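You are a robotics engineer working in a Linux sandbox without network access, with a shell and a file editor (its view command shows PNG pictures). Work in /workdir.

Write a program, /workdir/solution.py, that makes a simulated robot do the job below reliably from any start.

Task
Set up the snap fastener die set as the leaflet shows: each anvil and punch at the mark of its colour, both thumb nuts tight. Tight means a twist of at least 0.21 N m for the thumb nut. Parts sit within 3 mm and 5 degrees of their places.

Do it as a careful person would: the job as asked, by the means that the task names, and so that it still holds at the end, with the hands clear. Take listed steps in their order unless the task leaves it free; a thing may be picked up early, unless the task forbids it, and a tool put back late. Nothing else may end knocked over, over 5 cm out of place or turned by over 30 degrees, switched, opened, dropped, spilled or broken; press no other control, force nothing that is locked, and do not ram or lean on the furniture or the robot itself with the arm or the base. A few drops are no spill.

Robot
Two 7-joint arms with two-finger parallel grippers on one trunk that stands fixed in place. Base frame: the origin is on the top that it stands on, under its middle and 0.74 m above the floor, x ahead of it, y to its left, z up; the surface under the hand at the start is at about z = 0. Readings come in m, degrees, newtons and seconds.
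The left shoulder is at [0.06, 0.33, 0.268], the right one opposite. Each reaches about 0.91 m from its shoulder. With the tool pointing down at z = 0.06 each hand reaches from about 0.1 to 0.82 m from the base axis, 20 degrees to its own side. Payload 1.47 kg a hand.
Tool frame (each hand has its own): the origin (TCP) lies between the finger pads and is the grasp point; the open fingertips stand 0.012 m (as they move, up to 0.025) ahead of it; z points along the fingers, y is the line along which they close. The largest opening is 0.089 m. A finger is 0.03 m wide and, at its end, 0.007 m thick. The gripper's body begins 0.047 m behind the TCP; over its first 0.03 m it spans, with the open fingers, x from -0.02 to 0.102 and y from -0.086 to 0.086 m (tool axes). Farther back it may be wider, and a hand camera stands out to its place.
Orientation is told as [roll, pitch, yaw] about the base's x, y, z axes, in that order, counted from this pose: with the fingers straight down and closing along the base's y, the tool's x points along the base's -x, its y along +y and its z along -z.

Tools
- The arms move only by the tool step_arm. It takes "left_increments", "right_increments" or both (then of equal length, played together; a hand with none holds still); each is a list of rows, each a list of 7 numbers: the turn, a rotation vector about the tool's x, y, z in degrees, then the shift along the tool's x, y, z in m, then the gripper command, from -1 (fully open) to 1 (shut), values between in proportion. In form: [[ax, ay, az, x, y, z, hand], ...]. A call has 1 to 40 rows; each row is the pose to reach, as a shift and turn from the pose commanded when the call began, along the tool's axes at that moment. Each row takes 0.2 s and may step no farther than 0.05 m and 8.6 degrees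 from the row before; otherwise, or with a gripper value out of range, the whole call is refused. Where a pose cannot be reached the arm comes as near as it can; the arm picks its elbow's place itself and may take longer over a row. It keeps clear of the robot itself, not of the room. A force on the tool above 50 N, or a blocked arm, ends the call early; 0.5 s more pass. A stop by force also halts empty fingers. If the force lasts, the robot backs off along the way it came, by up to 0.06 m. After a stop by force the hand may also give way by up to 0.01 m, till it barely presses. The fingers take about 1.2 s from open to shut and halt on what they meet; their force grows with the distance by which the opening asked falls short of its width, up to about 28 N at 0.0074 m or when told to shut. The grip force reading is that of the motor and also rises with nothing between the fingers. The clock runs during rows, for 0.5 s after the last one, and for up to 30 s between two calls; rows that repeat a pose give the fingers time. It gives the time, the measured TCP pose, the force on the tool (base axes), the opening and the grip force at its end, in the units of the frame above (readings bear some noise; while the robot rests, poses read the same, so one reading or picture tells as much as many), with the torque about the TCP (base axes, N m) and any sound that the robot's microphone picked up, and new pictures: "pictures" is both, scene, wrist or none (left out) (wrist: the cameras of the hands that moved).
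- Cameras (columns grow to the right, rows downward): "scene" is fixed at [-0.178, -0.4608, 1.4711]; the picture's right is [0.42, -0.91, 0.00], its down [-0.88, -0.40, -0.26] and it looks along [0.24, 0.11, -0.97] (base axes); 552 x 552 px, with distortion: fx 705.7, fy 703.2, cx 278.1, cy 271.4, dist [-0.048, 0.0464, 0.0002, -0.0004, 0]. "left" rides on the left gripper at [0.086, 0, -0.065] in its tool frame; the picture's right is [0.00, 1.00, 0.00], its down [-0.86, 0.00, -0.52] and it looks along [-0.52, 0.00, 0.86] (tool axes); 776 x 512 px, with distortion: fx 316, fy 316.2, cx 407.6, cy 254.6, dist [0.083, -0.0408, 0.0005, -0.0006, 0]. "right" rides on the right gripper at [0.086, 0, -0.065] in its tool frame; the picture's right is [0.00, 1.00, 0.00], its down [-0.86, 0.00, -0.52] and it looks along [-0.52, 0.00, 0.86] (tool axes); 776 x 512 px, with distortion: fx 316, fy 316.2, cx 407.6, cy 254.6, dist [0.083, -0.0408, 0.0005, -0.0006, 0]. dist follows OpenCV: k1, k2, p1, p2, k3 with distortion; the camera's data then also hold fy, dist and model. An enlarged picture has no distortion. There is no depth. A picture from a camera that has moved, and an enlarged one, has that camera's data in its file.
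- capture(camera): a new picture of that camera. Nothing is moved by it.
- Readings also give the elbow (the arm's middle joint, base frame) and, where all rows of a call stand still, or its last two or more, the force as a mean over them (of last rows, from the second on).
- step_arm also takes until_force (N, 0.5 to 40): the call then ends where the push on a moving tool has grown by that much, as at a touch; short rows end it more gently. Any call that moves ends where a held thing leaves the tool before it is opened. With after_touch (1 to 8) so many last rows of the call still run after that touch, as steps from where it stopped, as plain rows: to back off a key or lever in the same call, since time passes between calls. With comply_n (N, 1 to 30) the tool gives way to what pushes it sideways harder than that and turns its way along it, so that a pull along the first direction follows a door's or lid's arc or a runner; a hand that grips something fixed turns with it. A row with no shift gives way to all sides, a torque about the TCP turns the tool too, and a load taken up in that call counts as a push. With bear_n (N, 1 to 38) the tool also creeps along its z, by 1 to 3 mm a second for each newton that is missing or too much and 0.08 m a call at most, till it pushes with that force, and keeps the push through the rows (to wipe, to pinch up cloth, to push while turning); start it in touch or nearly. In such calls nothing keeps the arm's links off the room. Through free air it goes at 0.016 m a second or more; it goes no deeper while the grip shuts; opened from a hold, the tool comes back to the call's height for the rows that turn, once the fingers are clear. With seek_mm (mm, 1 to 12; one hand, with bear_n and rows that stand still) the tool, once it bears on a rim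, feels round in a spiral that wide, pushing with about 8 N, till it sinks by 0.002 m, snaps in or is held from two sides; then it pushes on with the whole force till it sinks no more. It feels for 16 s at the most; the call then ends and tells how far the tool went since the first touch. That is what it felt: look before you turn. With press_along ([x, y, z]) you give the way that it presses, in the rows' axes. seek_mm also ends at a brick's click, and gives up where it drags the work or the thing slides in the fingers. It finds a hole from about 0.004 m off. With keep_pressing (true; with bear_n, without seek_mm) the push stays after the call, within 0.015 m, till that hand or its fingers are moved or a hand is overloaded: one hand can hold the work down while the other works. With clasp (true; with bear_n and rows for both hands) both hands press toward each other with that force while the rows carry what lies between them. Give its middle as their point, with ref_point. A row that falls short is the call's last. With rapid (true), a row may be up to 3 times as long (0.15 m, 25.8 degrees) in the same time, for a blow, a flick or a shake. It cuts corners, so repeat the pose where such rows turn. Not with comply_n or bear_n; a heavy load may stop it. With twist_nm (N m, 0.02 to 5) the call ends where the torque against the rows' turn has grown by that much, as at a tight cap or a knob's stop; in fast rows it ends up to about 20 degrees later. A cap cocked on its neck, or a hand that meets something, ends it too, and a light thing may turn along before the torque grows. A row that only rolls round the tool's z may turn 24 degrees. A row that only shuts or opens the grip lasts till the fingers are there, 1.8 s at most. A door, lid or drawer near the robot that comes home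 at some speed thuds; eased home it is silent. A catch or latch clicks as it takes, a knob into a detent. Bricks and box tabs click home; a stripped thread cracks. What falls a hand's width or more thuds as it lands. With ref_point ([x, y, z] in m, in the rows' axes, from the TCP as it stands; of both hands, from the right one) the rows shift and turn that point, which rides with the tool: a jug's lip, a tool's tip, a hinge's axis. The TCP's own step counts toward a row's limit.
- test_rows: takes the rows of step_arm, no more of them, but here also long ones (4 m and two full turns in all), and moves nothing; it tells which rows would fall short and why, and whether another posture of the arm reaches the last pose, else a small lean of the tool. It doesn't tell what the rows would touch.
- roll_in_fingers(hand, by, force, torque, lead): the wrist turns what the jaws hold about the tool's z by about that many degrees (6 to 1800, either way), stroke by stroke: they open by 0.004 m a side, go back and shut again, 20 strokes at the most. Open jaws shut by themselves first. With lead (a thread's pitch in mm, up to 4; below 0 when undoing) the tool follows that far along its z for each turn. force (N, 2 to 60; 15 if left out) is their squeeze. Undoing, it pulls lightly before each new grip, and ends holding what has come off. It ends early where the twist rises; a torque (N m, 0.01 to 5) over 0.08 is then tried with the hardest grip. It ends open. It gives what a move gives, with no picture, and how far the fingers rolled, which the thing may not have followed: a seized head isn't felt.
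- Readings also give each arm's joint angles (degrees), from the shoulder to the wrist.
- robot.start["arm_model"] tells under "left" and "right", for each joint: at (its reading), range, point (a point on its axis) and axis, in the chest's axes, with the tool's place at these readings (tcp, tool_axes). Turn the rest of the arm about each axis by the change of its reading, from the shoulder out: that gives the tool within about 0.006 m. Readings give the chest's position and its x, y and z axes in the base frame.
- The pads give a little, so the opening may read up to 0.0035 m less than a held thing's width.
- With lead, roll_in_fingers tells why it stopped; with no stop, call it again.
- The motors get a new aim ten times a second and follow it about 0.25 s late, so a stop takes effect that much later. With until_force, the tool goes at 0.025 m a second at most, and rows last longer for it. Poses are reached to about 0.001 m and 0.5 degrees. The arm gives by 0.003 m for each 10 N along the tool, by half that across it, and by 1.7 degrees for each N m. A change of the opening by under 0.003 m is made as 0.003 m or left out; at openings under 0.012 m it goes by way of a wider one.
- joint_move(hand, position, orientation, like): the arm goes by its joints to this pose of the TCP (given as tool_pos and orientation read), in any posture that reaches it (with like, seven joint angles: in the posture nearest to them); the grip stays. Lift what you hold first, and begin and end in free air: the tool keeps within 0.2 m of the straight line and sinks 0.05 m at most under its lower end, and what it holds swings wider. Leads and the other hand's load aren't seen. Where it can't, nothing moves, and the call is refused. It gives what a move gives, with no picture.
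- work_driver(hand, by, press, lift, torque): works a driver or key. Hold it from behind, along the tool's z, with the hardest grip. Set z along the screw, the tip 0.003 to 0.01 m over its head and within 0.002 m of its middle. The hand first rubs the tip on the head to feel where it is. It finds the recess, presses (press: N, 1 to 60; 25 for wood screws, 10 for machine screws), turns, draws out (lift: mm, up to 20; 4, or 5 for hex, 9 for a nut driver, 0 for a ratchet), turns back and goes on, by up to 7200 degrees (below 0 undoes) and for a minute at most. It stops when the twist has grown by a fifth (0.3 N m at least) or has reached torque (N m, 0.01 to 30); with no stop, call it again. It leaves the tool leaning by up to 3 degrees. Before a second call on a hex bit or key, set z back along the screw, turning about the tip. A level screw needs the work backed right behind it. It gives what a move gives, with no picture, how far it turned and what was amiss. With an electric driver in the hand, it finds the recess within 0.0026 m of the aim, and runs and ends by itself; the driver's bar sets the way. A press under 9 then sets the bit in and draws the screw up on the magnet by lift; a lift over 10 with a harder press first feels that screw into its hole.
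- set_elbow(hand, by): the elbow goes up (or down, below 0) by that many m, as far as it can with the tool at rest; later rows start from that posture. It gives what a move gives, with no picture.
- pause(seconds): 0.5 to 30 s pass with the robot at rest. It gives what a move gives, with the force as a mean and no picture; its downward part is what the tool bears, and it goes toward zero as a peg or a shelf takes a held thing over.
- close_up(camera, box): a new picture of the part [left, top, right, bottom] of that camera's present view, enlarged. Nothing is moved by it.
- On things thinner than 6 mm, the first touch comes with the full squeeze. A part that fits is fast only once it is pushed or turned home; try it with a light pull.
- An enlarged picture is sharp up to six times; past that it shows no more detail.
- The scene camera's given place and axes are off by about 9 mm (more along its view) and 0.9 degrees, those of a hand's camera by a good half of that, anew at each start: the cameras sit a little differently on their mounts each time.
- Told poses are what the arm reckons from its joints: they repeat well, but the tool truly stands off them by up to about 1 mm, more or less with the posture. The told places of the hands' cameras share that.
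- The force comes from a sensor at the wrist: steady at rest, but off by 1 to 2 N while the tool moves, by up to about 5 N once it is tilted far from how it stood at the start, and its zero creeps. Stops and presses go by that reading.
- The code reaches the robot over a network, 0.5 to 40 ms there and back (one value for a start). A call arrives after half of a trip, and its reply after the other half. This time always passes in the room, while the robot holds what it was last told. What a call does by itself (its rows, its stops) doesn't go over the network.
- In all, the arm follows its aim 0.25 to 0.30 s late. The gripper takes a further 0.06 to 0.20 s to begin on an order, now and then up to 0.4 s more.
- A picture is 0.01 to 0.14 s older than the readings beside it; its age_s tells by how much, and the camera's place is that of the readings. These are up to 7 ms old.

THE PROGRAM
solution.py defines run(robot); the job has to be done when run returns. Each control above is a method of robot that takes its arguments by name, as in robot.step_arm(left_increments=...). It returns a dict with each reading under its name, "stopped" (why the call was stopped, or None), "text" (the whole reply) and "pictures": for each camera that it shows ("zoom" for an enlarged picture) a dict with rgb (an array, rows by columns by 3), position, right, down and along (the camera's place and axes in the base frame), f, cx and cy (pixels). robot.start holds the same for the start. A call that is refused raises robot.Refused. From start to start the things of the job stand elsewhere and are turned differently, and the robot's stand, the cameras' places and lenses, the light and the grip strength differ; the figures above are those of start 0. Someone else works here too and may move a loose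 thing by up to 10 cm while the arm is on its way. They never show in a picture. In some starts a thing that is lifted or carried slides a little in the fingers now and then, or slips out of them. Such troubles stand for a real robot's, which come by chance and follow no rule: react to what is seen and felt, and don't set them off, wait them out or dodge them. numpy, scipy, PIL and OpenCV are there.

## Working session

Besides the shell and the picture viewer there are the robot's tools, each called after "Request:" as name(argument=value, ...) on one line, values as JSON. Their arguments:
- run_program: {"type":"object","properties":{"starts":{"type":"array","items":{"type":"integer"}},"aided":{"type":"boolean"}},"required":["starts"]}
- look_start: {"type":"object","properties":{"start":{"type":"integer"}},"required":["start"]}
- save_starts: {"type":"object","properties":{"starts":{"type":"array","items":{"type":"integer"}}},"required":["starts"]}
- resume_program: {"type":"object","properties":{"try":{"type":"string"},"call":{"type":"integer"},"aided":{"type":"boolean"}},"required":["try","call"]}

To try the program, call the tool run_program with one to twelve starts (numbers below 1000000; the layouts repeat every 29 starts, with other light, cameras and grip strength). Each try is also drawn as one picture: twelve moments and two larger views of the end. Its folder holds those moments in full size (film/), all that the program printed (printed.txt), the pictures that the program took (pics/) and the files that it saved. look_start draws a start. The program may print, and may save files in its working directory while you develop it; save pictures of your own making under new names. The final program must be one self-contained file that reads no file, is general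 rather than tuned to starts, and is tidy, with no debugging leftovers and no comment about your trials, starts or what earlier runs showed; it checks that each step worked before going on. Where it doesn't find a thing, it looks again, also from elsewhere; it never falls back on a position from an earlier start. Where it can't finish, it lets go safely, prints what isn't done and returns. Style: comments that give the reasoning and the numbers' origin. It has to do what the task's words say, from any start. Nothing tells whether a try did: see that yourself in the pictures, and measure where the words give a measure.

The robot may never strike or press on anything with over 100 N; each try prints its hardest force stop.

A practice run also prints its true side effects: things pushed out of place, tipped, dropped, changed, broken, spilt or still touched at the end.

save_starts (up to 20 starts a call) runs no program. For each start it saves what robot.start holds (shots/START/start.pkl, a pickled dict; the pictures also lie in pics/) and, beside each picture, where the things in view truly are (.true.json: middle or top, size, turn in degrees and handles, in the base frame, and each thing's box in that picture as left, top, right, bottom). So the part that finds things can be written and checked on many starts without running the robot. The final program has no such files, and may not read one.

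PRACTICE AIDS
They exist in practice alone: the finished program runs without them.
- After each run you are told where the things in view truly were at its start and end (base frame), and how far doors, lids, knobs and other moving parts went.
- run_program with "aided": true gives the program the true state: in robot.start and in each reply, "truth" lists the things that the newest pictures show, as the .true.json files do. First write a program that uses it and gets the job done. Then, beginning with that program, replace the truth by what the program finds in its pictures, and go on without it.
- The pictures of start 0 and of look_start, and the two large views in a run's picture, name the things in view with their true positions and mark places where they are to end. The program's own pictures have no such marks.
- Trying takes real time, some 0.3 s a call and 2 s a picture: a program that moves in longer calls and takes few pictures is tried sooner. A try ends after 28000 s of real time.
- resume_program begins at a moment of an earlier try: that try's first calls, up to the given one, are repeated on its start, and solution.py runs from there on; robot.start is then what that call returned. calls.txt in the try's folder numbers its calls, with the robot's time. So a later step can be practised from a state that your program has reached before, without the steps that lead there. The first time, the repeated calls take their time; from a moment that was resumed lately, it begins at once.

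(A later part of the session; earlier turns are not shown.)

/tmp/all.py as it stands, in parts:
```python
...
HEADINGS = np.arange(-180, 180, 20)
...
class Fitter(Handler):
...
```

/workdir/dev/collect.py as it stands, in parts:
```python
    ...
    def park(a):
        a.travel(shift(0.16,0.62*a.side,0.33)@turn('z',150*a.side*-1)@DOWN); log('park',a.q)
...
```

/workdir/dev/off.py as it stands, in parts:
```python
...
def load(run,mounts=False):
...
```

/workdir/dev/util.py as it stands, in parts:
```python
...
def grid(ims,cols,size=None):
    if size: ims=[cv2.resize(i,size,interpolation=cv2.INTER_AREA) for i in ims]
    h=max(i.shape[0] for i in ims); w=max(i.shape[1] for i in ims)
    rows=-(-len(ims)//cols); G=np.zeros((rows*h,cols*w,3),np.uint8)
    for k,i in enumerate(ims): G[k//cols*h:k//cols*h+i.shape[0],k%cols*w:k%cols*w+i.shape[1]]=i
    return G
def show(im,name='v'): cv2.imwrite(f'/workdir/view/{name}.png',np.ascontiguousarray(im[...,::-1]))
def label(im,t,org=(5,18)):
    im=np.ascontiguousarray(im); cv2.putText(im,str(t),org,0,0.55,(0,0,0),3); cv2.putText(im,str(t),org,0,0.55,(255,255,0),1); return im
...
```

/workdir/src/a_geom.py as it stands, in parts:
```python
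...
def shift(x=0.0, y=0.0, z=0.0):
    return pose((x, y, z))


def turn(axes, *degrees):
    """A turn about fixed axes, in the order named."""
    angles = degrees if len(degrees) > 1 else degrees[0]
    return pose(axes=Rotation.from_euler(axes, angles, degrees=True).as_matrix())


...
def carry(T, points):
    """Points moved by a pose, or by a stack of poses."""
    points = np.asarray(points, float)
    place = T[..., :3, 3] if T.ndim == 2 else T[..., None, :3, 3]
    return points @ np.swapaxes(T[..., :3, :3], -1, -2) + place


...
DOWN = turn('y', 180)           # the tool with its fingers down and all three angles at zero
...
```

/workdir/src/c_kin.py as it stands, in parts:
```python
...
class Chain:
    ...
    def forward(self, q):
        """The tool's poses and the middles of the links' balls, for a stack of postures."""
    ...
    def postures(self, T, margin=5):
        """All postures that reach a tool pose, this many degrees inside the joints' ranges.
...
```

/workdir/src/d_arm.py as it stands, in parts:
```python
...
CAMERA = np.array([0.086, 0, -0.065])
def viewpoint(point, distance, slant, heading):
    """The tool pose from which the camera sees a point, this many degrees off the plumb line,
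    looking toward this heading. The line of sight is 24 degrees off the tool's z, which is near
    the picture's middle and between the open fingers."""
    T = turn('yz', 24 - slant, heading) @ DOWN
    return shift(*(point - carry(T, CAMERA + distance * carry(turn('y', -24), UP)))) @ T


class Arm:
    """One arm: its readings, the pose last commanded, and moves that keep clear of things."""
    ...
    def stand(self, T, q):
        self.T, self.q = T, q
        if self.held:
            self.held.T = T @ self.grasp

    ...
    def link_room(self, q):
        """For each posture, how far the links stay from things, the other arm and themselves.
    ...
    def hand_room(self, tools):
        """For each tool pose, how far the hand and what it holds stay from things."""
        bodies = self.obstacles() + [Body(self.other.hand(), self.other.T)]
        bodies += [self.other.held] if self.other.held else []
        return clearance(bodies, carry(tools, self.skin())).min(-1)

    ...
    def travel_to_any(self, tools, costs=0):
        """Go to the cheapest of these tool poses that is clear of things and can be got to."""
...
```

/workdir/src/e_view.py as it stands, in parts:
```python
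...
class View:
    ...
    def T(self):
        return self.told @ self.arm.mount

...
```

```bash
cd /workdir; cat runs/032_start290/calls.txt; ls runs/032_start290/pics; cat src/f_shoe.py; cd dev; python3 - <<'E'
from util import *
import glob
fs=sorted(glob.glob('/workdir/runs/032_start290/pics/*.png'))
show(grid([label(cv2.imread(f)[...,::-1],f.split('/')[-1]) for f in fs],3,(582,384)))
E
```

```text
1 3.8 s joint_move
2 6.0 s joint_move
3 6.0 s capture
4 8.6 s joint_move
5 10.8 s joint_move
6 13.0 s joint_move
7 13.0 s close_up
8 17.1 s joint_move
9 19.1 s joint_move
10 19.1 s close_up
11 28.6 s joint_move
12 30.5 s joint_move
13 33.2 s joint_move
14 34.9 s joint_move
000_left.json
000_left.png
000_right.json
000_right.png
000_scene.json
000_scene.png
004_left.json
004_left.png
009_zoom.json
009_zoom.png
013_zoom.json
013_zoom.png


# ---------------------------------------------------------------------------------------------
# The shoe is the one thing that is bolted down, so it also serves to calibrate the cameras.
# ---------------------------------------------------------------------------------------------

def spot_shoe(view):
    """The shoe's pose and the colours of its marks in the order of STATIONS, or None."""
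    # A mark has 420 square mm; a post may hide a part of it.
    marks = [[(points.mean(0), colour) for points, area in view.blobs(colour, SHOE_HEIGHT)
              if 120 < area / MM ** 2 < 600] for colour in DIE_COLOURS]
    best, best_share = None, 0.6
    for trio in itertools.product(*marks):
        for (a, first), (b, second), (c, third) in itertools.permutations(trio):
            if abs(norm(c - a) - 0.09) < 0.013 and norm((a + c) / 2 - b) < 0.007:
                T = level(b, c - a) @ shift(*-MARKS[1])
                T, share = fit_edges(Body(SHOE, T), [view], [], (1, 1, 3, 8, 8, 12),
                                     reaches=np.array([8, 4, 2, 1, 0.6]) * MM)
                if share > best_share:
                    best, best_share = (T, [first, second, third]), share
    return best


def calibrate(arm, sightings):
    """Find the camera's true place on the hand from poses of the shoe seen in several views,
    each given in that view's camera frame. Returns the shoe's pose and each misfit (m)."""
    first_view, first_seen = sightings[0]
    first = first_view.T @ first_seen
    guess = level((*first[:2, 3], SHOE_HEIGHT), first[:3, 1])

    def misfits(v):
        shoe = guess @ nudge(np.r_[0, 0, v[6:]])
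        return np.array([difference(shoe, view.told @ nudge(v[:6]) @ seen) for view, seen in sightings])

    def residuals(v):
        # A sighting is good to 0.1 degrees and 0.3 mm, the told mount to 0.6 degrees and 7 mm.
        return np.r_[(misfits(v) / np.repeat([0.002, 0.3 * MM], 3)).ravel(),
                     v[:6] / np.repeat([0.01, 7 * MM], 3), v[9] / (0.3 * MM)]

    v = least_squares(residuals, np.zeros(10), x_scale=MM).x
    arm.mount = nudge(v[:6])
    return guess @ nudge(np.r_[0, 0, v[6:]]), np.abs(misfits(v)[:, 3:]).max(1)
```

View /workdir/view/v.png

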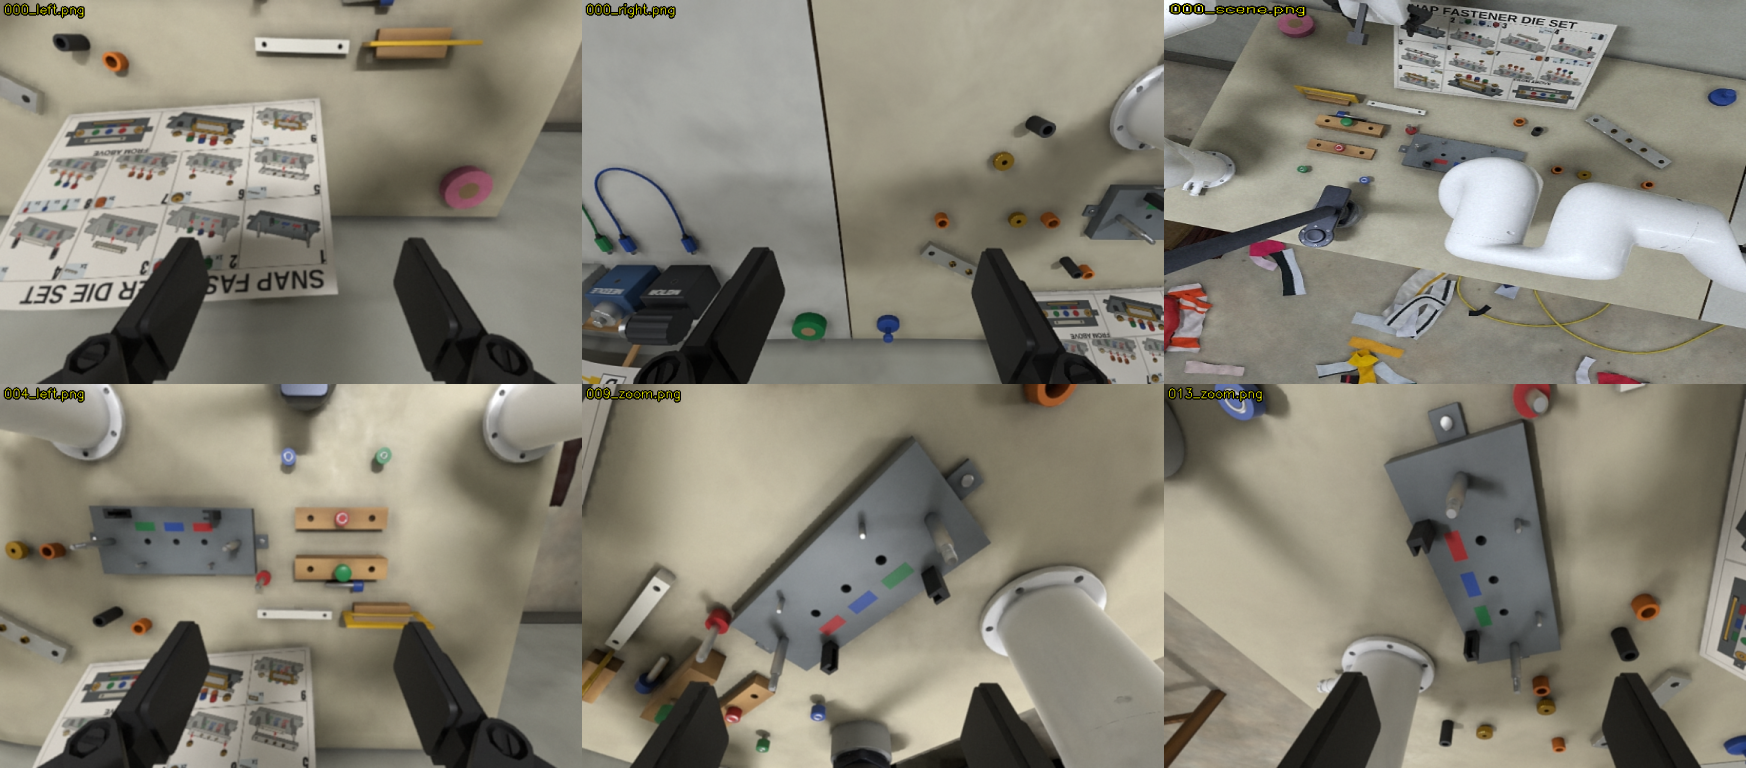

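Request:
save_starts(starts=[290])

```text
shots/290: start.pkl, pics/000_scene.true.json, pics/000_right.true.json, pics/000_left.true.json
```

```bash
cd /workdir && ls shots | tr '\n' ' '; python3 - <<'E'
import pickle,json,glob
s=pickle.load(open('/workdir/shots/290/start.pkl','rb'))
for k in s:
    if k not in('pictures','arm_model','text'): print(k,s[k])
for f in sorted(glob.glob('/workdir/runs/032_start290/pics/*.json')): print(f[-14:],json.load(open(f))['position'])
E
```

```text
0 1 10 11 12 13 14 15 16 17 18 19 2 290 3 4 5 6 7 8 9 stopped None
t 0.0
left_tool_pos [0.4621, -0.0144, 0.3579]
left_orientation [0.0, 0.1, -0.1]
left_ft_force [0.0, 0.0, 0.0]
left_wrist_torque [0.0, 0.0, 0.0]
left_opening 0.0889
left_gripper_force 0.1
left_joint angles [31.6, 11.1, 10.4, 82.1, -2.0, 87.0, -138.1]
left_elbow [0.146, 0.266, 0.546]
right_tool_pos [0.0681, -0.7304, 0.3115]
right_orientation [0.0, 0.0, 0.0]
right_ft_force [0.0, 0.0, 0.0]
right_wrist_torque [0.0, 0.0, 0.0]
right_opening 0.0889
right_gripper_force 0.0
right_joint angles [-88.1, -15.3, -0.7, 119.0, -0.2, 76.2, 91.3]
right_elbow [0.059, -0.303, 0.565]
chest position [-0.0, -0.0, 0.268]
chest axes [[1.0, 0.0, 0.0], [0.0, 1.0, 0.0], [0.0, 0.0, 1.0]]
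/000_left.json [0.3762, -0.0143, 0.4238]
000_right.json [-0.018, -0.7313, 0.376]
000_scene.json [-0.0137, -0.2836, 1.1643]
/004_left.json [0.1926, -0.0002, 0.4163]
/009_zoom.json [0.3653, -0.3336, 0.2641]
/013_zoom.json [0.2877, -0.0462, 0.2637]
```

```bash
cd /workdir/dev && cat > t47.py <<'E'
from off import *
def log_posture(*a): pass
class R:
    class Refused(Exception): pass
    def __init__(s,n): s.start=pickle.load(open(f'/workdir/shots/{n}/start.pkl','rb'))
def swing(self,T,q): self.stand(T,q); self.aim=T
Arm.swing=swing
if __name__=='__main__':
  b=Fitter(R(290)); left,right=b.arms
  try: b.park(right); print('parked',right.q,right.T[:3,3])
  except Trouble as e: print('park',e)
  left.travel_to_any([viewpoint(np.array([0.25, 0, 0]), 0.42, 8, h) for h in HEADINGS],np.abs(HEADINGS)); print(left.q)
  middle=np.array([0.245,-0.21,0.02]); aside=np.arange(-45,46,15)
  for heading, slant in ((0, 20), (90, 35), (180, 20), (270, 35), (45, 15), (315, 15), (135, 15),(225, 15), (0, 35), (90, 15), (270, 15)):
    tools=np.array([viewpoint(middle, 0.3, slant, heading + h) for h in aside])
    qs=[left.chain.postures(t,8) for t in tools]
    print(heading,slant,left.hand_room(tools),[len(q) and round(left.link_room(q).max(),3) for q in qs])
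    try: left.travel_to_any(tools,2*abs(aside)); print('   ok',carry(left.T,CAMERA))
    except Trouble as e: print('  ',e)
E
python3 t47.py | sed 's/np.float64//g'
```

```text
Traceback (most recent call last):
  File "/workdir/dev/t47.py", line 10, in <module>
    try: b.park(right); print('parked',right.q,right.T[:3,3])
         ~~~~~~^^^^^^^
  File "/tmp/all.py", line 1221, in park
    arm.travel_to_any([shift(*place) @ turn('z', -yaw * arm.side) @ DOWN for yaw in (120, 150)])
    ~~~~~~~~~~~~~~~~~^^^^^^^^^^^^^^^^^^^^^^^^^^^^^^^^^^^^^^^^^^^^^^^^^^^^^^^^^^^^^^^^^^^^^^^^^^^
  File "/tmp/all.py", line 749, in travel_to_any
    return self.travel(T, q)
           ~~~~~~~~~~~^^^^^^
  File "/tmp/all.py", line 738, in travel
    log_posture(self, q)  # DEV
    ^^^^^^^^^^^
NameError: name 'log_posture' is not defined
```

```bash
cd /workdir/dev && sed -i 's/^def log_posture(\*a): pass/import off; off.log_posture=lambda *a: None/' t47.py && python3 t47.py | sed 's/np.float64//g'
```

```text
parked [-107.25  -38.48   25.39  129.95   15.53   85.89  -58.  ] [ 0.16 -0.62  0.33]
[ 37.23 -20.53  10.08 121.53  19.79  80.28 -97.  ]
0 20 [0.08 0.08 0.08 0.08 0.09 0.11 0.1 ] [(-0.034), (-0.035), (-0.035), (-0.035), (-0.035), (-0.034), (-0.033)]
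   the left arm cannot reach there
90 35 [0.08 0.1  0.12 0.12 0.12 0.12 0.12] [(-0.088), (-0.06), (-0.048), (-0.033), 0, 0, (0.023)]
   ok [ 0.37 -0.33  0.27]
180 20 [0.13 0.13 0.13 0.13 0.13 0.13 0.12] [(-0.028), (-0.028), (-0.027), (-0.027), (-0.028), (-0.028), (-0.029)]
   the left arm cannot reach there
270 35 [0.12 0.12 0.11 0.09 0.08 0.08 0.07] [(0.042), (0.042), (0.026), (0.009), (-0.001), (-0.029), (-0.057)]
   ok [ 0.33 -0.06  0.27]
45 15 [0.09 0.1  0.13 0.11 0.1  0.1  0.1 ] [(-0.006), (-0.007), (-0.007), (-0.008), (-0.014), (-0.021), (-0.029)]
   the left arm cannot reach there
315 15 [0.11 0.12 0.11 0.1  0.09 0.09 0.09] [(-0.035), (-0.026), (-0.017), (-0.007), (0.001), (-0.002), (-0.006)]
   the left arm cannot reach there
135 15 [0.1  0.11 0.11 0.11 0.11 0.11 0.11] [(-0.029), (-0.037), (-0.045), (-0.052), (-0.058), (-0.06), (-0.06)]
   the left arm cannot reach there
225 15 [0.11 0.11 0.11 0.1  0.1  0.1  0.11] [(-0.06), (-0.056), (-0.05), (-0.05), (-0.051), (-0.064), (-0.035)]
   the left arm cannot reach there
0 35 [0.07 0.07 0.08 0.08 0.08 0.08 0.08] [(-0.057), (-0.078), (-0.095), (-0.094), (-0.084), (-0.08), (-0.088)]
   the left arm cannot reach there
90 15 [0.11 0.1  0.1  0.1  0.11 0.11 0.11] [(-0.008), (-0.014), (-0.021), (-0.029), (-0.037), (-0.045), (-0.052)]
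   the left arm cannot reach there
270 15 [0.1  0.1  0.1  0.11 0.12 0.11 0.1 ] [(-0.05), (-0.051), (-0.064), (-0.035), (-0.026), (-0.017), (-0.007)]
   the left arm cannot reach there
```

```bash
cd /workdir/dev && cat > t48.py <<'E'
from t47 import *
import collections
print(collections.Counter((tuple(np.round(R(n).start['left_tool_pos'],1)),tuple(np.round(R(n).start['right_tool_pos'],1))) for n in range(20)).keys().__repr__().replace('np.float64',''))
VP=((0, 20), (90, 35), (180, 20), (270, 35), (45, 15), (315, 15), (135, 15),(225, 15), (0, 35), (90, 15), (270, 15))
aside=np.arange(-45,46,15)
for place,yaws in (((0.16,0.62,0.33),(120,150)),((0.1,0.73,0.33),(120,150)),((0.1,0.73,0.33),(60,90,120)),((0.07,0.73,0.33),(0,30)),((0.07,0.78,0.33),(90,120,150))):
    b=Fitter(R(290))
    for arm in b.arms[::-1]:
        arm.travel_to_any([shift(place[0],place[1]*arm.side,place[2]) @ turn('z', -yaw * arm.side) @ DOWN for yaw in yaws])
        balls=arm.chain.forward(arm.q)[1][0]
        print(place,arm.name,arm.q,'elbow',balls[arm.chain.link==4][0])
    for arm in b.arms:
        out=[]
        for x in (0.245,0.295):
            for y in (-0.26,-0.21,-0.16,-0.06,0.04,0.14,0.19,0.24):
                n=0
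                for heading,slant in VP:
                    tools=np.array([viewpoint(np.array([x,y,0.02]), 0.3, slant, heading + h) for h in aside])
                    qs=[arm.chain.postures(t,8) for t in tools]
                    n+=max(len(q) and arm.link_room(q).max() for q in qs)>0.008
                out.append(int(n))
        print('   ',arm.name,out)
E
timeout 570 python3 t48.py
```

```text
dict_keys([(((0.3), (-0.0), (0.4)), ((0.1), (-0.7), (0.3))), (((0.4), (-0.0), (0.3)), ((0.4), (-0.4), (0.4))), (((0.3), (0.3), (0.4)), ((0.4), (-0.0), (0.3))), (((0.4), (0.2), (0.3)), ((0.4), (-0.2), (0.4))), (((0.5), (0.4), (0.3)), ((0.4), (-0.0), (0.3))), (((0.4), (0.1), (0.3)), ((0.4), (-0.1), (0.3))), (((0.4), (0.2), (0.3)), ((0.4), (-0.2), (0.3))), (((0.5), (-0.0), (0.3)), ((0.4), (-0.5), (0.3))), (((0.4), (0.1), (0.4)), ((0.4), (-0.3), (0.3))), (((0.4), (0.1), (0.3)), ((0.3), (-0.2), (0.4))), (((0.4), (0.5), (0.3)), ((0.4), (0.0), (0.4))), (((0.4), (0.5), (0.3)), ((0.4), (-0.1), (0.4))), (((0.4), (0.5), (0.4)), ((0.5), (0.0), (0.4))), (((0.5), (-0.0), (0.4)), ((0.4), (-0.3), (0.4))), (((0.5), (-0.0), (0.4)), ((0.4), (-0.4), (0.3))), (((0.4), (0.4), (0.3)), ((0.5), (-0.0), (0.3))), (((0.5), (0.5), (0.3)), ((0.5), (-0.0), (0.3))), (((0.4), (0.1), (0.4)), ((0.3), (-0.2), (0.4)))])
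(0.16, 0.62, 0.33) right [-107.25  -38.48   25.39  129.95   15.53   85.89  -58.  ] elbow [ 0.12 -0.2   0.53]
(0.16, 0.62, 0.33) left [-15.61 -45.94 -36.28 128.98 -25.16  90.74  17.  ] elbow [-0.12  0.31  0.5 ]
    left [1, 2, 2, 11, 11, 11, 11, 11, 5, 8, 10, 11, 11, 11, 11, 11]
    right [11, 11, 11, 11, 11, 11, 11, 8, 11, 11, 11, 11, 11, 11, 11, 10]
(0.1, 0.73, 0.33) right [-87.76 -14.99   3.01 115.72   0.8   79.25 -25.  ] elbow [ 0.06 -0.3   0.56]
(0.1, 0.73, 0.33) left [-30.13 -22.55 -44.5  115.22 -15.77  81.61 -40.  ] elbow [-0.03  0.32  0.55]
    left [3, 11, 11, 11, 11, 11, 11, 11, 10, 11, 11, 11, 11, 11, 11, 11]
    right [11, 11, 11, 11, 11, 11, 11, 8, 11, 11, 11, 11, 11, 11, 11, 10]
(0.1, 0.73, 0.33) right [-87.74 -14.98   2.98 115.71   0.79  79.25  35.  ] elbow [ 0.06 -0.3   0.56]
(0.1, 0.73, 0.33) left [-30.12 -22.54 -44.51 115.21 -15.77  81.61 -10.  ] elbow [-0.03  0.32  0.55]
    left [3, 11, 11, 11, 11, 11, 11, 11, 10, 11, 11, 11, 11, 11, 11, 11]
    right [11, 11, 11, 11, 11, 11, 11, 8, 11, 11, 11, 11, 11, 11, 11, 10]
(0.07, 0.73, 0.33) right [-85.84 -15.33  -2.37 116.05  -0.63  79.27  92.  ] elbow [ 0.06 -0.3   0.56]
(0.07, 0.73, 0.33) left [-32.04 -23.94 -45.96 115.44 -17.13  82.08  77.  ] elbow [-0.03  0.32  0.55]
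    left [2, 11, 11, 11, 11, 11, 11, 11, 10, 11, 11, 11, 11, 11, 11, 11]
    right [11, 11, 11, 11, 11, 11, 11, 8, 11, 11, 11, 11, 11, 11, 11, 10]
(0.07, 0.78, 0.33) right [-79.64  -5.76  -8.57 106.47  -0.87  79.23   2.  ] elbow [ 0.06 -0.35  0.56]
(0.07, 0.78, 0.33) left [-30.73  -9.99 -53.13 106.36  -8.11  79.78 -52.  ] elbow [0.02 0.36 0.56]
    left [3, 9, 11, 11, 11, 11, 11, 11, 9, 11, 11, 11, 11, 11, 11, 11]
    right [11, 11, 11, 11, 11, 11, 11, 6, 11, 11, 11, 11, 11, 11, 11, 10]
```

```bash
cd /workdir && ls && ls src dev && cat src/h_bench.py && cat dev/final.sh
```

```text
__pycache__
allt.json
dev
pics
runs
shots
solution.py
src
src_bak23
src_bak28
start0
view
dev:
build.sh
cal.pkl
collect.py
collect2.py
dims.py
e1.py
e2.py
e3.py
e4.py
ed.py
final.sh
final_v1.py
final_v2.py
lg.sh
log.py
mini.py
mk.sh
off.py
run_cocked.py
run_drop.py
run_probe.py
run_see.py
run_self.py
run_tip.py
run_work.py
sm.sh
src_v1
t1.py
t10.py
t11.py
t12.py
t13.py
t14.py
t15.py
t16.py
t17.py
t18.py
t19.py
t2.py
t20.py
t21.py
t22.py
t23.py
t24.py
t25.py
t26.py
t3.py
t30.py
t31.py
t32.py
t33.py
t34.py
t35.py
t36.py
t37.py
t38.py
t39.py
t4.py
t40.py
t41.py
t42.py
t43.py
t44.py
t45.py
t46.py
t47.py
t48.py
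t5.py
t6.py
t7.py
t8.py
t9.py
unused.py
util.py

src:
a_geom.py
b_models.py
c_kin.py
d_arm.py
e_view.py
f_shoe.py
g_find.py
h_bench.py
i_grip.py
j_work.py
k_job.py
l_main.py


# ---------------------------------------------------------------------------------------------
# The bench: what is known of the table, and the looks that keep it up to date.
# ---------------------------------------------------------------------------------------------

HEADINGS = np.arange(-180, 180, 20)


class Bench:
    def __init__(self, robot):
        self.fixtures, self.parts = [STAND, UNSEEN], []
        self.shoe = self.marks = None
        self.arms = [Arm(robot, name, self.obstacles) for name in ('left', 'right')]
        self.arms[0].other, self.arms[1].other = self.arms[::-1]
        self.chance = np.random.default_rng(0)

    def obstacles(self, *but):
        held = [arm.held for arm in self.arms]
        return self.fixtures + [part for part in self.parts if part not in held and part not in but]

    def park(self, arm):
        """Out to its own side and high above the table, where it hides and hinders nothing."""
        place = np.array([0.16, 0.62 * arm.side, 0.33])
        if norm(arm.T[:3, 3] - place) > 0.01:
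            arm.travel_to_any([shift(*place) @ turn('z', -yaw * arm.side) @ DOWN for yaw in (120, 150)])
            arm.parked = arm.T, arm.q

    def use(self, arm):
        """Clear the way for one arm. The two reckon the shoe's place up to 1.5 mm apart."""
        self.park(arm.other)
        if arm.shoe is not None:
            self.place_shoe(arm.shoe)
        return arm

    def place_shoe(self, T):
        change = T @ inv(self.shoe.T)
        for body in [self.shoe, *(part for part in self.parts if part.seat is not None)]:
            body.T = change @ body.T

    def arms_for(self, point):
        """Both arms, the one better placed for this point first. Right beside its own base an
        arm is cramped, and a parked one is woken only for a real gain."""
        def cost(arm):
            distance = norm((point - arm.chain.shoulder)[:2])
            return max(distance, 0.6 - 2 * distance) + 0.12 * arm.is_out

        return sorted(self.arms, key=cost)

    def overview(self, arm, x, y):
        """A whole picture from 0.42 m above a point, the fingers toward the far side if it may be."""
        self.use(arm).travel_to_any([viewpoint(np.array([x, y, 0]), 0.42, 8, h) for h in HEADINGS],
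                                    np.abs(HEADINGS))
        return arm.picture()

    def overviews(self, places):
        """Overviews of those places (x, y) that an arm can get above."""
        views = []
        for x, y in places:
            for arm in self.arms_for(np.array([x + 0.15, y, 0])):
                with contextlib.suppress(Trouble):
                    views.append(self.overview(arm, x, y))
                    break
        return views

    def calibrate(self, arm):
        """Find the shoe, and look at it from all sides to learn where this hand's camera sits."""
        views, found = [], None
        for y in (self.shoe.T[1, 3] if self.shoe else 0, -0.15, 0.15, -0.3, 0.3):
            with contextlib.suppress(Trouble):
                views.append(self.overview(arm, 0.25, y))
                if found := spot_shoe(views[-1]):
                    break
        if not found:
            raise Trouble('the shoe is not to be seen')
        middle, sightings = found[0][:3, 3], []
        aside = np.arange(-45, 46, 15)
        for heading, slant in ((0, 20), (90, 35), (180, 20), (270, 35), (45, 15), (315, 15), (135, 15),
                               (225, 15), (0, 35), (90, 15), (270, 15)):
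            with contextlib.suppress(Trouble):
                arm.travel_to_any([viewpoint(middle, 0.3, slant, heading + h) for h in aside], 2 * abs(aside))
                view = arm.picture(cuboid(middle, (0.075, 0.15, 0.01)))
                if found := spot_shoe(view):
                    sightings.append((view, inv(view.T) @ found[0]))
                    self.marks = found[1]
            if len(sightings) >= 4:
                shoe, misfits = calibrate(arm, sightings)
                log(arm.name, 'shoe', shoe[:3, 3], 'misfit', misfits.max(), self.marks)  # DEV
                if misfits.max() < 1.5 * MM:        # the tool itself is off by up to 1 mm
                    arm.shoe, self.shoe = shoe, self.shoe or Body(SHOE, shoe)
                    return views
                if len(sightings) > 4:
                    del sightings[np.argmax(misfits)]
        raise Trouble(f'the {arm.name} camera could not be calibrated')

    def survey_places(self, scatter=0.0):
        """Places from which the table is seen to 0.6 m either side of the shoe, left side first."""
        places = [(0.42, 0.08), (0.42, 0.33), (0.2, 0.33), (0.2, -0.2), (0.2, -0.42), (0.42, -0.42),
                  (0.42, -0.17)]
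        return places + self.chance.uniform(-scatter, scatter, (7, 2)) + (0, self.shoe.T[1, 3])

    def survey(self):
        """Calibrate both cameras and find everything on the table."""
        left, right = self.arms
        with contextlib.suppress(Trouble):
            self.park(right)
        views = self.calibrate(left) + self.overviews(self.survey_places()[:3])
        views += self.calibrate(right) + self.overviews(self.survey_places()[3:])
        while not (leaflet := find_leaflet(views)):
            if len(views) > 25:
                raise Trouble('the leaflet is not to be seen')
            views += self.overviews(self.survey_places(0.08))
        self.fixtures = [STAND, self.shoe, leaflet, Body(WALL, shift(leaflet.T[0, 3]))]
        for shape in RACKS[::-1]:
            guesses = long_patches(views, 'wood', 0.85 * shape.high[2], 0.15, [leaflet])
            T = best_fit(shape, 'wood', guesses, views, self.fixtures)
            self.fixtures += [] if T is None else [Body(shape, T)]
        self.find_missing(views)

    def look_closely(self, middle, points):
        """Enlarged pictures of these points: two, from 45 degrees apart, as far as that can be had.
        What hides the middle counts most, a long thing is best seen from its side, and chance
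        keeps a second look from repeating the first."""
        screens = [body for body in self.obstacles() if body.distance(middle[None]) > 3 * MM]
        targets = [some[clearance(screens, some) > 0] for some in (points, cuboid(middle, 8 * MM))]
        screens += [Balls(*(array[arm.chain.link < 2] for array in (arm.chain.middles, arm.chain.radii)))
                    for arm in self.arms]
        stands = ((0.24, 5), (0.24, 18), (0.24, 30), (0.24, 45), (0.32, 25), (0.32, 55))
        tools = np.array([viewpoint(middle, distance + 0.4 * np.ptp(points, axis=0).max(), slant, heading)
                          for distance, slant in stands for heading in HEADINGS])
        eyes = carry(tools, [CAMERA])[:, 0]
        costs = self.chance.uniform(0, 40, len(tools)) + 500 * norm(eyes - middle, axis=1)
        spreads, axes = np.linalg.eigh(np.cov(points.T))
        costs += 400 * (1 - spreads[1] / spreads[2]) * (unit(eyes - middle) @ axes[:, 2]) ** 2
        for some, weight in zip(targets, (300, 900)):
            hidden = [np.any([body.hides(some, eye) for body in screens], 0).sum() for eye in eyes]
            costs += weight * np.array(hidden) / max(len(some), 1)
        views = []
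        for arm in self.arms_for(middle):
            with contextlib.suppress(Trouble):
                while len(views) < 2:
                    apart = angle(eyes - middle, views[0].eye - middle if views else UP)
                    extra = 12 * np.maximum(45 - apart, 0) if views else 60 * (apart < 20)
                    suits = apart > 15 * len(views)
                    self.use(arm).travel_to_any(tools[suits], (costs + extra)[suits])
                    views.append(arm.picture(points))
        if not views:
            raise NoWay('no hand can get a view of it')
        return views

    def missing(self, colour):
        """The kinds of which a part of this colour is unaccounted for."""
        return [kind for kind in STEPS if colour in kind.colours
                and sum(part.kind is kind and part.colour == colour for part in self.parts)
                < len(kind.seats) // len(kind.colours)]

    @property
    def holder(self):
        return next((body for body in self.fixtures if body.shape is HOLDER), None)

    def examine_bar(self, kind, guesses, sigma):
        """Look closely at a bar that may be in one of these poses, and note it if so. Under an
        upright guard is its holder."""
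        points = carry(np.array(guesses), kind.shape.skin[::10]).reshape(-1, 3)
        with contextlib.suppress(Trouble):
            views = self.look_closely(points.mean(0), points)
            T = best_fit(kind.shape, kind.colours[0], guesses, views, self.obstacles(), sigma)
            if T is None:
                return
            self.parts.append(Part(kind, kind.colours[0], T))
            if kind is GUARD and sigma is UPRIGHT and not self.holder:
                foot = level(T[:3, 3] * (1, 1, 0), T[:3, 1])
                T, _ = fit_edges(Body(HOLDER, foot), views, self.obstacles(), (0, 0, 0.5, 1, 5, 0), foot,
                                 COARSE[1:])
                self.fixtures.append(Body(HOLDER, T))

    def find_bars(self, views, tumbled):
        """A bar that stands as it should shows by its colour or by its two holes. One that may
        have fallen is searched for by its edges, and seen from near in every attitude."""
        for kind, hints in ((GUARD, functools.partial(long_patches, views, 'yellow', 0.045, 0.14)),
                            (PLATE, functools.partial(hole_pairs, views, 0.014, 0.2)),
                            (FENCE, functools.partial(hole_pairs, views, 0.016, 0.11))):
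            colour, known = kind.colours[0], self.obstacles()
            if kind not in self.missing(colour):
                continue
            guesses = [shift(z=HOLDER_FLOOR * (kind is GUARD)) @ T for T in hints(known)]
            if (T := best_fit(kind.shape, colour, guesses, views, known)) is not None:
                self.examine_bar(kind, [T], UPRIGHT)
            if tumbled and kind in self.missing(colour):
                guesses += tumbled_bars(kind, views, known)
                if (T := best_fit(kind.shape, colour, guesses, views, known, TUMBLED)) is not None:
                    axis = pose((kind.shape.low + kind.shape.high) / 2)
                    rolls = (0,) if kind is GUARD else (0, 90, 180, 270)
                    attitudes = [T @ axis @ turn('y', roll) @ inv(axis) for roll in rolls]
                    self.examine_bar(kind, attitudes, TUMBLED)

    def examine(self, colour, places):
        """Look closely at places near one another where a round part of this colour may be, and
        note it if so."""
        kinds = [kind for kind in self.missing(colour) if kind.is_round]
        reach, middle = 0.045 if PUNCH in kinds else 0.025, np.mean(places, 0)
        views = self.look_closely(middle, np.vstack([cuboid(place + 0.01 * UP, (reach, reach, 0.02))
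                                                     for place in places]))
        known = self.obstacles()
        nearer = [place for place in round_places(views, colour, known) if norm(place - middle) < 0.03]
        part = identify(kinds, colour, [*nearer[:2], *places], views, known)
        log('examine', colour, places[0], nearer, part)  # DEV
        self.parts += [part] if part else []

    def find_missing(self, views, tumbled=False):
        """Look for the parts that are unaccounted for, where these pictures hint at them."""
        self.find_bars(views, tumbled)
        colours = ('red', 'green', 'blue', 'yellow', 'orange', 'black')
        hints = {colour: round_places(views, colour, self.obstacles())[:6]
                 for colour in colours if self.missing(colour)}
        # In each round, as many of the likeliest places as parts are lacking, beginning on the
        # side of the arm that is at work.
        while due := [(colour, hints[colour].pop(0)) for colour in hints
                      for _ in range(self.lacking(colour)) if hints[colour]]:
            for colour, place in sorted(due, key=lambda hint: hint[1][1], reverse=not self.arms[0].is_out):
                if self.lacking(colour) and clearance(self.obstacles(), place[None]) > 3 * MM:
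                    with contextlib.suppress(Trouble):
                        self.examine(colour, [place])

    def lacking(self, colour):
        kinds = [kind for kind in self.missing(colour) if kind.is_round]
        return (sum(len(kind.seats) // len(kind.colours) for kind in kinds)
                - sum(part.kind in kinds and part.colour == colour for part in self.parts))

    def forget_gone(self, parts, views):
        """Forget those of the parts that these pictures should show and do not."""
        for part in parts:
            known = self.obstacles(part)
            best = sorted((view for view in views if view.shows(part.points, known).mean() > 0.7),
                          key=lambda view: norm(view.eye - part.middle))[:3]
            if best and refit(Part(part.kind, part.colour, part.T), best, known, np.ones(6)) < 0.3:
                log('  gone', part)  # DEV
                self.parts.remove(part)

    def review(self, places):
        """Look the table over from these places: forget the loose parts that are no longer where
        they were, and search for all that are unaccounted for."""
        views = self.overviews(places)
        self.forget_gone([part for part in self.parts if part.seat is None], views)
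        self.find_missing(views, tumbled=True)

    def complete(self):
        return len(self.parts) == sum(len(kind.seats) for kind in STEPS)

    def find_again(self, part, guesses=()):
        """Search for a part whose pose is in doubt: first at these poses, then round about its
        last place, then on the whole table."""
        self.parts.remove(part)
        with contextlib.suppress(Trouble):
            if guesses and part.kind.is_round:
                self.examine(part.colour, [carry(T, part.kind.middle) for T in guesses])
            elif guesses:
                self.examine_bar(part.kind, guesses, TUMBLED)
        for places in (part.middle[:2] + np.array([(0, 0), (-0.08, 0.13), (-0.08, -0.13)]),
                       self.survey_places(0.03)):
            if not self.complete():
                self.review(places)
#!/bin/bash
cd /workdir; cat src/*.py | grep -v '# DEV$' > solution.py && python3 -m py_compile solution.py && python3 dev/unused.py solution.py; echo long lines: $(awk 'length>110' solution.py | wc -l); wc -l solution.py; md5sum solution.py
```

```bash
cd /workdir && cat src/d_arm.py src/l_main.py; grep -n "parked\|is_out" src/*.py
```

```text
WIDE = 0.0888                   # the largest opening
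CAMERA = np.array([0.086, 0, -0.065])


def viewpoint(point, distance, slant, heading):
    """The tool pose from which the camera sees a point, this many degrees off the plumb line,
    looking toward this heading. The line of sight is 24 degrees off the tool's z, which is near
    the picture's middle and between the open fingers."""
    T = turn('yz', 24 - slant, heading) @ DOWN
    return shift(*(point - carry(T, CAMERA + distance * carry(turn('y', -24), UP)))) @ T


class Arm:
    """One arm: its readings, the pose last commanded, and moves that keep clear of things."""

    def __init__(self, robot, name, obstacles):
        self.robot, self.name, self.obstacles = robot, name, obstacles
        start = robot.start
        chest = pose(start['chest position'], np.transpose(start['chest axes']))
        self.chain = Chain(start['arm_model'][name], chest)
        self.side = np.sign(self.chain.shoulder[1])
        self.other = None
        self.held = self.grasp = None       # the part in the fingers, and its pose in the tool
        self.rest = None                    # a pose in which that part would rest on the table
        self.width = 0.0                    # how wide the part is between the pads
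        self.command = -1.0
        self.mount = np.eye(4)              # the camera's true pose in its told one
        self.shoe = None                    # the shoe's pose as this arm reckons it
        self.white = None                   # the table's colour in this camera
        self.read(start)
        self.aim = self.T                   # the pose last commanded
        self.parked = self.T, self.q

    def read(self, reply):
        def get(key):
            return np.array(reply[f'{self.name}_{key}'])

        self.stand(shift(*get('tool_pos')) @ turn('xyz', *get('orientation')) @ DOWN, get('joint angles'))
        self.opening = float(get('opening'))
        self.force, self.torque = get('ft_force'), get('wrist_torque')  # DEV

    def stand(self, T, q):
        self.T, self.q = T, q
        if self.held:
            self.held.T = T @ self.grasp

    @property
    def is_out(self):
        """Whether the hand is out to its own side, where it is parked."""
        return bool(self.T[1, 3] * self.side > 0.6)

    @contextlib.contextmanager
    def supposed(self, T, q):
        """Plan as if the arm, and the part in it, stood elsewhere."""
        real = self.T, self.q
        self.stand(T, q)
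        try:
            yield
        finally:
            self.stand(*real)

    def call(self, control, **arguments):
        try:
            reply = getattr(self.robot, control)(**arguments)
        except self.robot.Refused as refusal:
            log('   refused', control, self.name, refusal, self.q, arguments.get('like') and np.array(arguments['like']), self.T[:3, 3], arguments.get('position'))  # DEV
            raise NoWay(f'{control} was refused: {refusal}') from refusal
        log_call(self, control, arguments, reply)  # DEV
        if f'{self.name}_tool_pos' in reply:
            self.read(reply)
            self.other.read(reply)
        return reply

    def rows(self, T, step=0.04, rest=0):
        """Rows for a straight move from the commanded pose."""
        move = difference(self.aim, T)
        move[:3] = np.degrees(move[:3])
        count = int(np.clip(np.ceil(max(norm(move[3:]) / step, norm(move[:3]) / 8)), 1, 40 - rest))
        shares = np.r_[np.arange(1, count + 1) / count, np.ones(rest)]
        return {f'{self.name}_increments': [[*(move * s).tolist(), self.command] for s in shares]}

    def slide(self, T, step=0.04, rest=0, **options):
        """A straight move. Returns why it was stopped, if it was."""
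        move = difference(self.aim, T)
        stopped = self.call('step_arm', **self.rows(T, step, rest), **options)['stopped']
        if stopped and 'until_force' in options:        # the command stays on the move's line
            share = difference(self.aim, self.T)[3:] @ move[3:] / (move[3:] @ move[3:] + 1e-12)
            T = self.aim @ nudge(share * move)
        # The arm sticks within about 0.6 mm of its aim, so the aim is the better guess of what
        # the next rows count from, unless the move ended somewhere else.
        miss = difference(T, self.T)
        self.aim = T if norm(miss[3:]) < 1.5 * MM and norm(miss[:3]) < np.radians(1) else self.T
        return stopped

    def set_opening(self, opening):
        self.command = float(np.clip(1 - 2 * opening / WIDE, -1, 1))
        self.slide(self.aim, rest=1)

    def hand(self, camera=True, wider=0):
        return hand_shape(round(((self.width if self.held else self.opening) + wider) / MM), camera)

    def skin(self):
        """Points on the hand and on what it holds, in the tool's frame."""
        held = [carry(self.grasp, self.held.shape.skin)] if self.held else []
        return np.vstack([self.hand().skin, *held])

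    def holds(self):
        """Whether the opening is that of the part; the pads give by up to 3.5 mm."""
        return max(self.width - 4.5 * MM, MM) < self.opening < self.width + 2.5 * MM

    def link_room(self, q):
        """For each posture, how far the links stay from things, the other arm and themselves.
        The robot's own guard halts a hand up to 35 mm from the other arm and 17 mm from its own
        base, so most of that much is no room."""
        tools, balls = self.chain.forward(q)
        link, radii = self.chain.link, self.chain.radii
        moving = link > 1
        room = (clearance(self.obstacles(), balls[:, moving]) - radii[moving]).min(1)
        other_tool, other_balls = self.other.chain.forward(self.other.q)
        gaps = norm(balls[:, :, None] - other_balls[:, None], axis=-1) - radii[:, None] - radii
        other_hand = Body(self.other.hand(), other_tool[0]).distance(balls) - radii
        own = (norm(balls[:, link > 4, None] - balls[:, None, link < 2], axis=-1)
               - radii[link > 4, None] - radii[link < 2])
        # The hand against both arms' links, in the tool's frame.
        near = np.concatenate([balls[:, link < 5], np.broadcast_to(other_balls, balls.shape)], 1)
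        kept = np.r_[(radii + 0.01 * (link < 2))[link < 5], radii + 0.03 * (link < 7)]
        hand = self.hand().distance(carry(inv(tools), near)) - kept
        return np.min([room, gaps.min((1, 2)) - 0.02, other_hand.min(1) - 0.01, own.min((1, 2)),
                       hand.min(1)], 0)

    def hand_room(self, tools):
        """For each tool pose, how far the hand and what it holds stay from things."""
        bodies = self.obstacles() + [Body(self.other.hand(), self.other.T)]
        bodies += [self.other.held] if self.other.held else []
        return clearance(bodies, carry(tools, self.skin())).min(-1)

    def options(self, tools, costs=0, margin=8):
        """The ways to take one of these tool poses, cheapest first, as (cost, tool, posture).
        The cost is in degrees of joint travel. Nearness to a joint limit or to a thing counts as
        further travel; so do a low elbow and a twisted upper arm."""
        found = []
        for T, extra in zip(tools, np.broadcast_to(costs, len(tools))):
            q = self.chain.postures(T, margin)
            cost = norm((q - self.q) * (1, 1, 1, 1, 0.7, 0.7, 0.4), axis=1) + extra
            cost += 4 * np.maximum(35 - self.chain.slack(q), 0) + np.maximum(np.abs(q[:, 2]) - 60, 0)
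            found += [(cost[i], T, q[i]) for i in np.argsort(cost)[:36:2]]
        good = []
        for batch in batches(sorted(found, key=lambda option: option[0]), 150):
            cost, tools, q = (np.array(column) for column in zip(*batch))
            room = self.link_room(q)
            elbow = self.chain.forward(q)[1][:, self.chain.link == 4][:, 0, 2]
            cost += 3000 * np.maximum(0.04 - room, 0) + 600 * np.maximum(0.52 - elbow, 0)
            good += [(cost[i], tools[i], q[i]) for i in np.nonzero(room > 0.008)[0]]
            if len(good) > 60:
                break
        return sorted(good, key=lambda option: option[0])

    def way_is_clear(self, a, b):
        q = np.linspace(a, b, 3 + int(np.abs(b - a).max() / 3))
        if self.link_room(q[1:-1]).min() < min(0.008, self.link_room(a)[0] - MM):
            return False
        tools = self.chain.forward(q)[0]
        gone = norm(tools[:, :3, 3] - tools[[0, -1], None, :3, 3], axis=-1)
        # The hand keeps 2 cm from known things, and 7 cm over the table for the sake of unknown
        # ones. Near the way's ends it needs no more than it has there.
        return all(np.all(room >= np.minimum(usual, (0.7 * room[[0, -1], None] - MM + 0.2 * gone).min(0)))
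                   for room, usual in ((self.hand_room(tools), 0.02),
                                       (carry(tools, self.skin())[..., 2].min(1), 0.07)))

    def route(self, goal):
        """Postures that lead to the goal in straight joint moves: direct, or by way of higher
        places, or by way of postures scattered about the middle."""
        def raised(q, by):
            higher = self.chain.follow(q, shift(z=by) @ self.chain.forward(q)[0][0])
            return [] if higher is None else [higher]

        scatter = np.random.default_rng(0).normal(size=(150, 7)) * np.linspace(8, 50, 150)[:, None]
        detours = [[], *([a] for a in (self.q + goal) / 2 + scatter if self.chain.slack(a) > 5)]
        for height, tries in ((0, 1), (0.05, 1), (0.12, 8), (0.2, 8), (0.1, 150), (0, 150)):
            first, last = (raised(q, height) if height else [] for q in (self.q, goal))
            for detour in detours[:tries]:
                stops = [self.q, *first, *detour, *last, goal]
                legs = sorted(zip(stops, stops[1:]), key=lambda leg: -norm(leg[1] - leg[0]))
                if all(self.way_is_clear(*leg) for leg in legs):
                    return stops
        raise NoWay(f'no clear way for the {self.name} arm')

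    def swing(self, T, q):
        """A short move by the joints. Returns why it was stopped, if it was. Beside the robot's
        own body joint_move keeps a wider berth than rows do, so what it refuses is gone in rows."""
        angles = Rotation.from_matrix((T @ DOWN)[:3, :3]).as_euler('xyz', degrees=True)
        try:
            stopped = self.call('joint_move', hand=self.name, position=T[:3, 3].tolist(),
                                orientation=angles.tolist(), like=q.tolist())['stopped']
            self.aim = self.T if stopped else T
            return stopped
        except NoWay:
            between = np.linspace(self.q, q, 2 + int(np.abs(q - self.q).max() / 20))[1:-1]
            for tool in [*self.chain.forward(between)[0], T]:
                if stopped := self.slide(tool, step=0.025):
                    return stopped
                if norm((self.T - tool)[:3, 3]) > 5 * MM:
                    raise

    def travel(self, T, goal):
        """A move through free air by the joints, in legs short enough to be taken straight."""
        stops = self.route(goal)
        postures = [q for a, b in zip(stops, stops[1:])
                    for q in np.linspace(a, b, 2 + int(np.abs(b - a)[:6].max() / 45))[1:]
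                    if self.chain.slack(q) > 2]
        for q, tool in zip(postures, [*self.chain.forward(postures)[0][:-1], T]):
            stopped = self.swing(tool, q)
            if self.held and not self.holds():
                raise Trouble('it has slipped out')
            if stopped:
                raise Trouble(f'the {self.name} arm was stopped: {stopped}')
            log_posture(self, q)  # DEV
            if np.abs(self.q - q).max() > 30:
                raise NoWay(f'the {self.name} arm has taken another posture')

    def travel_to_any(self, tools, costs=0):
        """Go to the cheapest of these tool poses that is clear of things and can be got to."""
        tools = np.array(tools)
        clear = self.hand_room(tools) > 0.015
        failure = NoWay(f'the {self.name} arm cannot reach there')
        for _, T, q in self.options(tools[clear], (costs + np.zeros(len(tools)))[clear])[:60:12]:
            try:
                return self.travel(T, q)
            except NoWay as trouble:
                failure = trouble
        raise failure

    def picture(self, points=None):
        """A picture from this hand's camera: its whole view, or enlarged about some points."""
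        if points is None:
            picture = self.call('capture', camera=self.name)['pictures'][self.name]
            if self.white is None:
                self.white = np.median(picture['rgb'].reshape(-1, 3), 0).astype(np.float32)
            self.whole = View(picture, self)
            keep(self.whole, 'whole')  # DEV
            return self.whole
        pixels = self.whole.project(carry(self.whole.tool @ inv(self.T), points))
        size = self.whole.size
        # Enlarging is sharp up to six times.
        span = size * np.clip(np.max((1.15 * np.ptp(pixels, axis=0) + 20) / size), 1 / 6, 1)
        corner = np.clip((pixels.max(0) + pixels.min(0) - span) / 2, 0, size - span)
        reply = self.call('close_up', camera=self.name, box=[int(v) for v in (*corner, *corner + span)])
        keep(View(reply['pictures']['zoom'], self), 'zoom', truth=reply.get('truth'))  # DEV
        return View(reply['pictures']['zoom'], self)


def run(robot):
    fitter = Fitter(robot)
    try:
        fitter.survey()
        fitter.assemble()
    except (Stuck, Trouble) as failure:
        print(f'Giving up: {failure}.')
    finally:
        fitter.stand_clear()
        undone = collections.Counter(kind.name for kind, _ in fitter.due())
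        print('Not done: ' + ', '.join(f'{count} x {name}' for name, count in undone.items()) if undone
              else 'The die set is set up.')
src/d_arm.py:34:        self.parked = self.T, self.q
src/d_arm.py:50:    def is_out(self):
src/d_arm.py:51:        """Whether the hand is out to its own side, where it is parked."""
src/h_bench.py:27:            arm.parked = arm.T, arm.q
src/h_bench.py:43:        arm is cramped, and a parked one is woken only for a real gain."""
src/h_bench.py:46:            return max(distance, 0.6 - 2 * distance) + 0.12 * arm.is_out
src/h_bench.py:220:            for colour, place in sorted(due, key=lambda hint: hint[1][1], reverse=not self.arms[0].is_out):
src/j_work.py:56:                with arm.other.supposed(*arm.other.parked):
```

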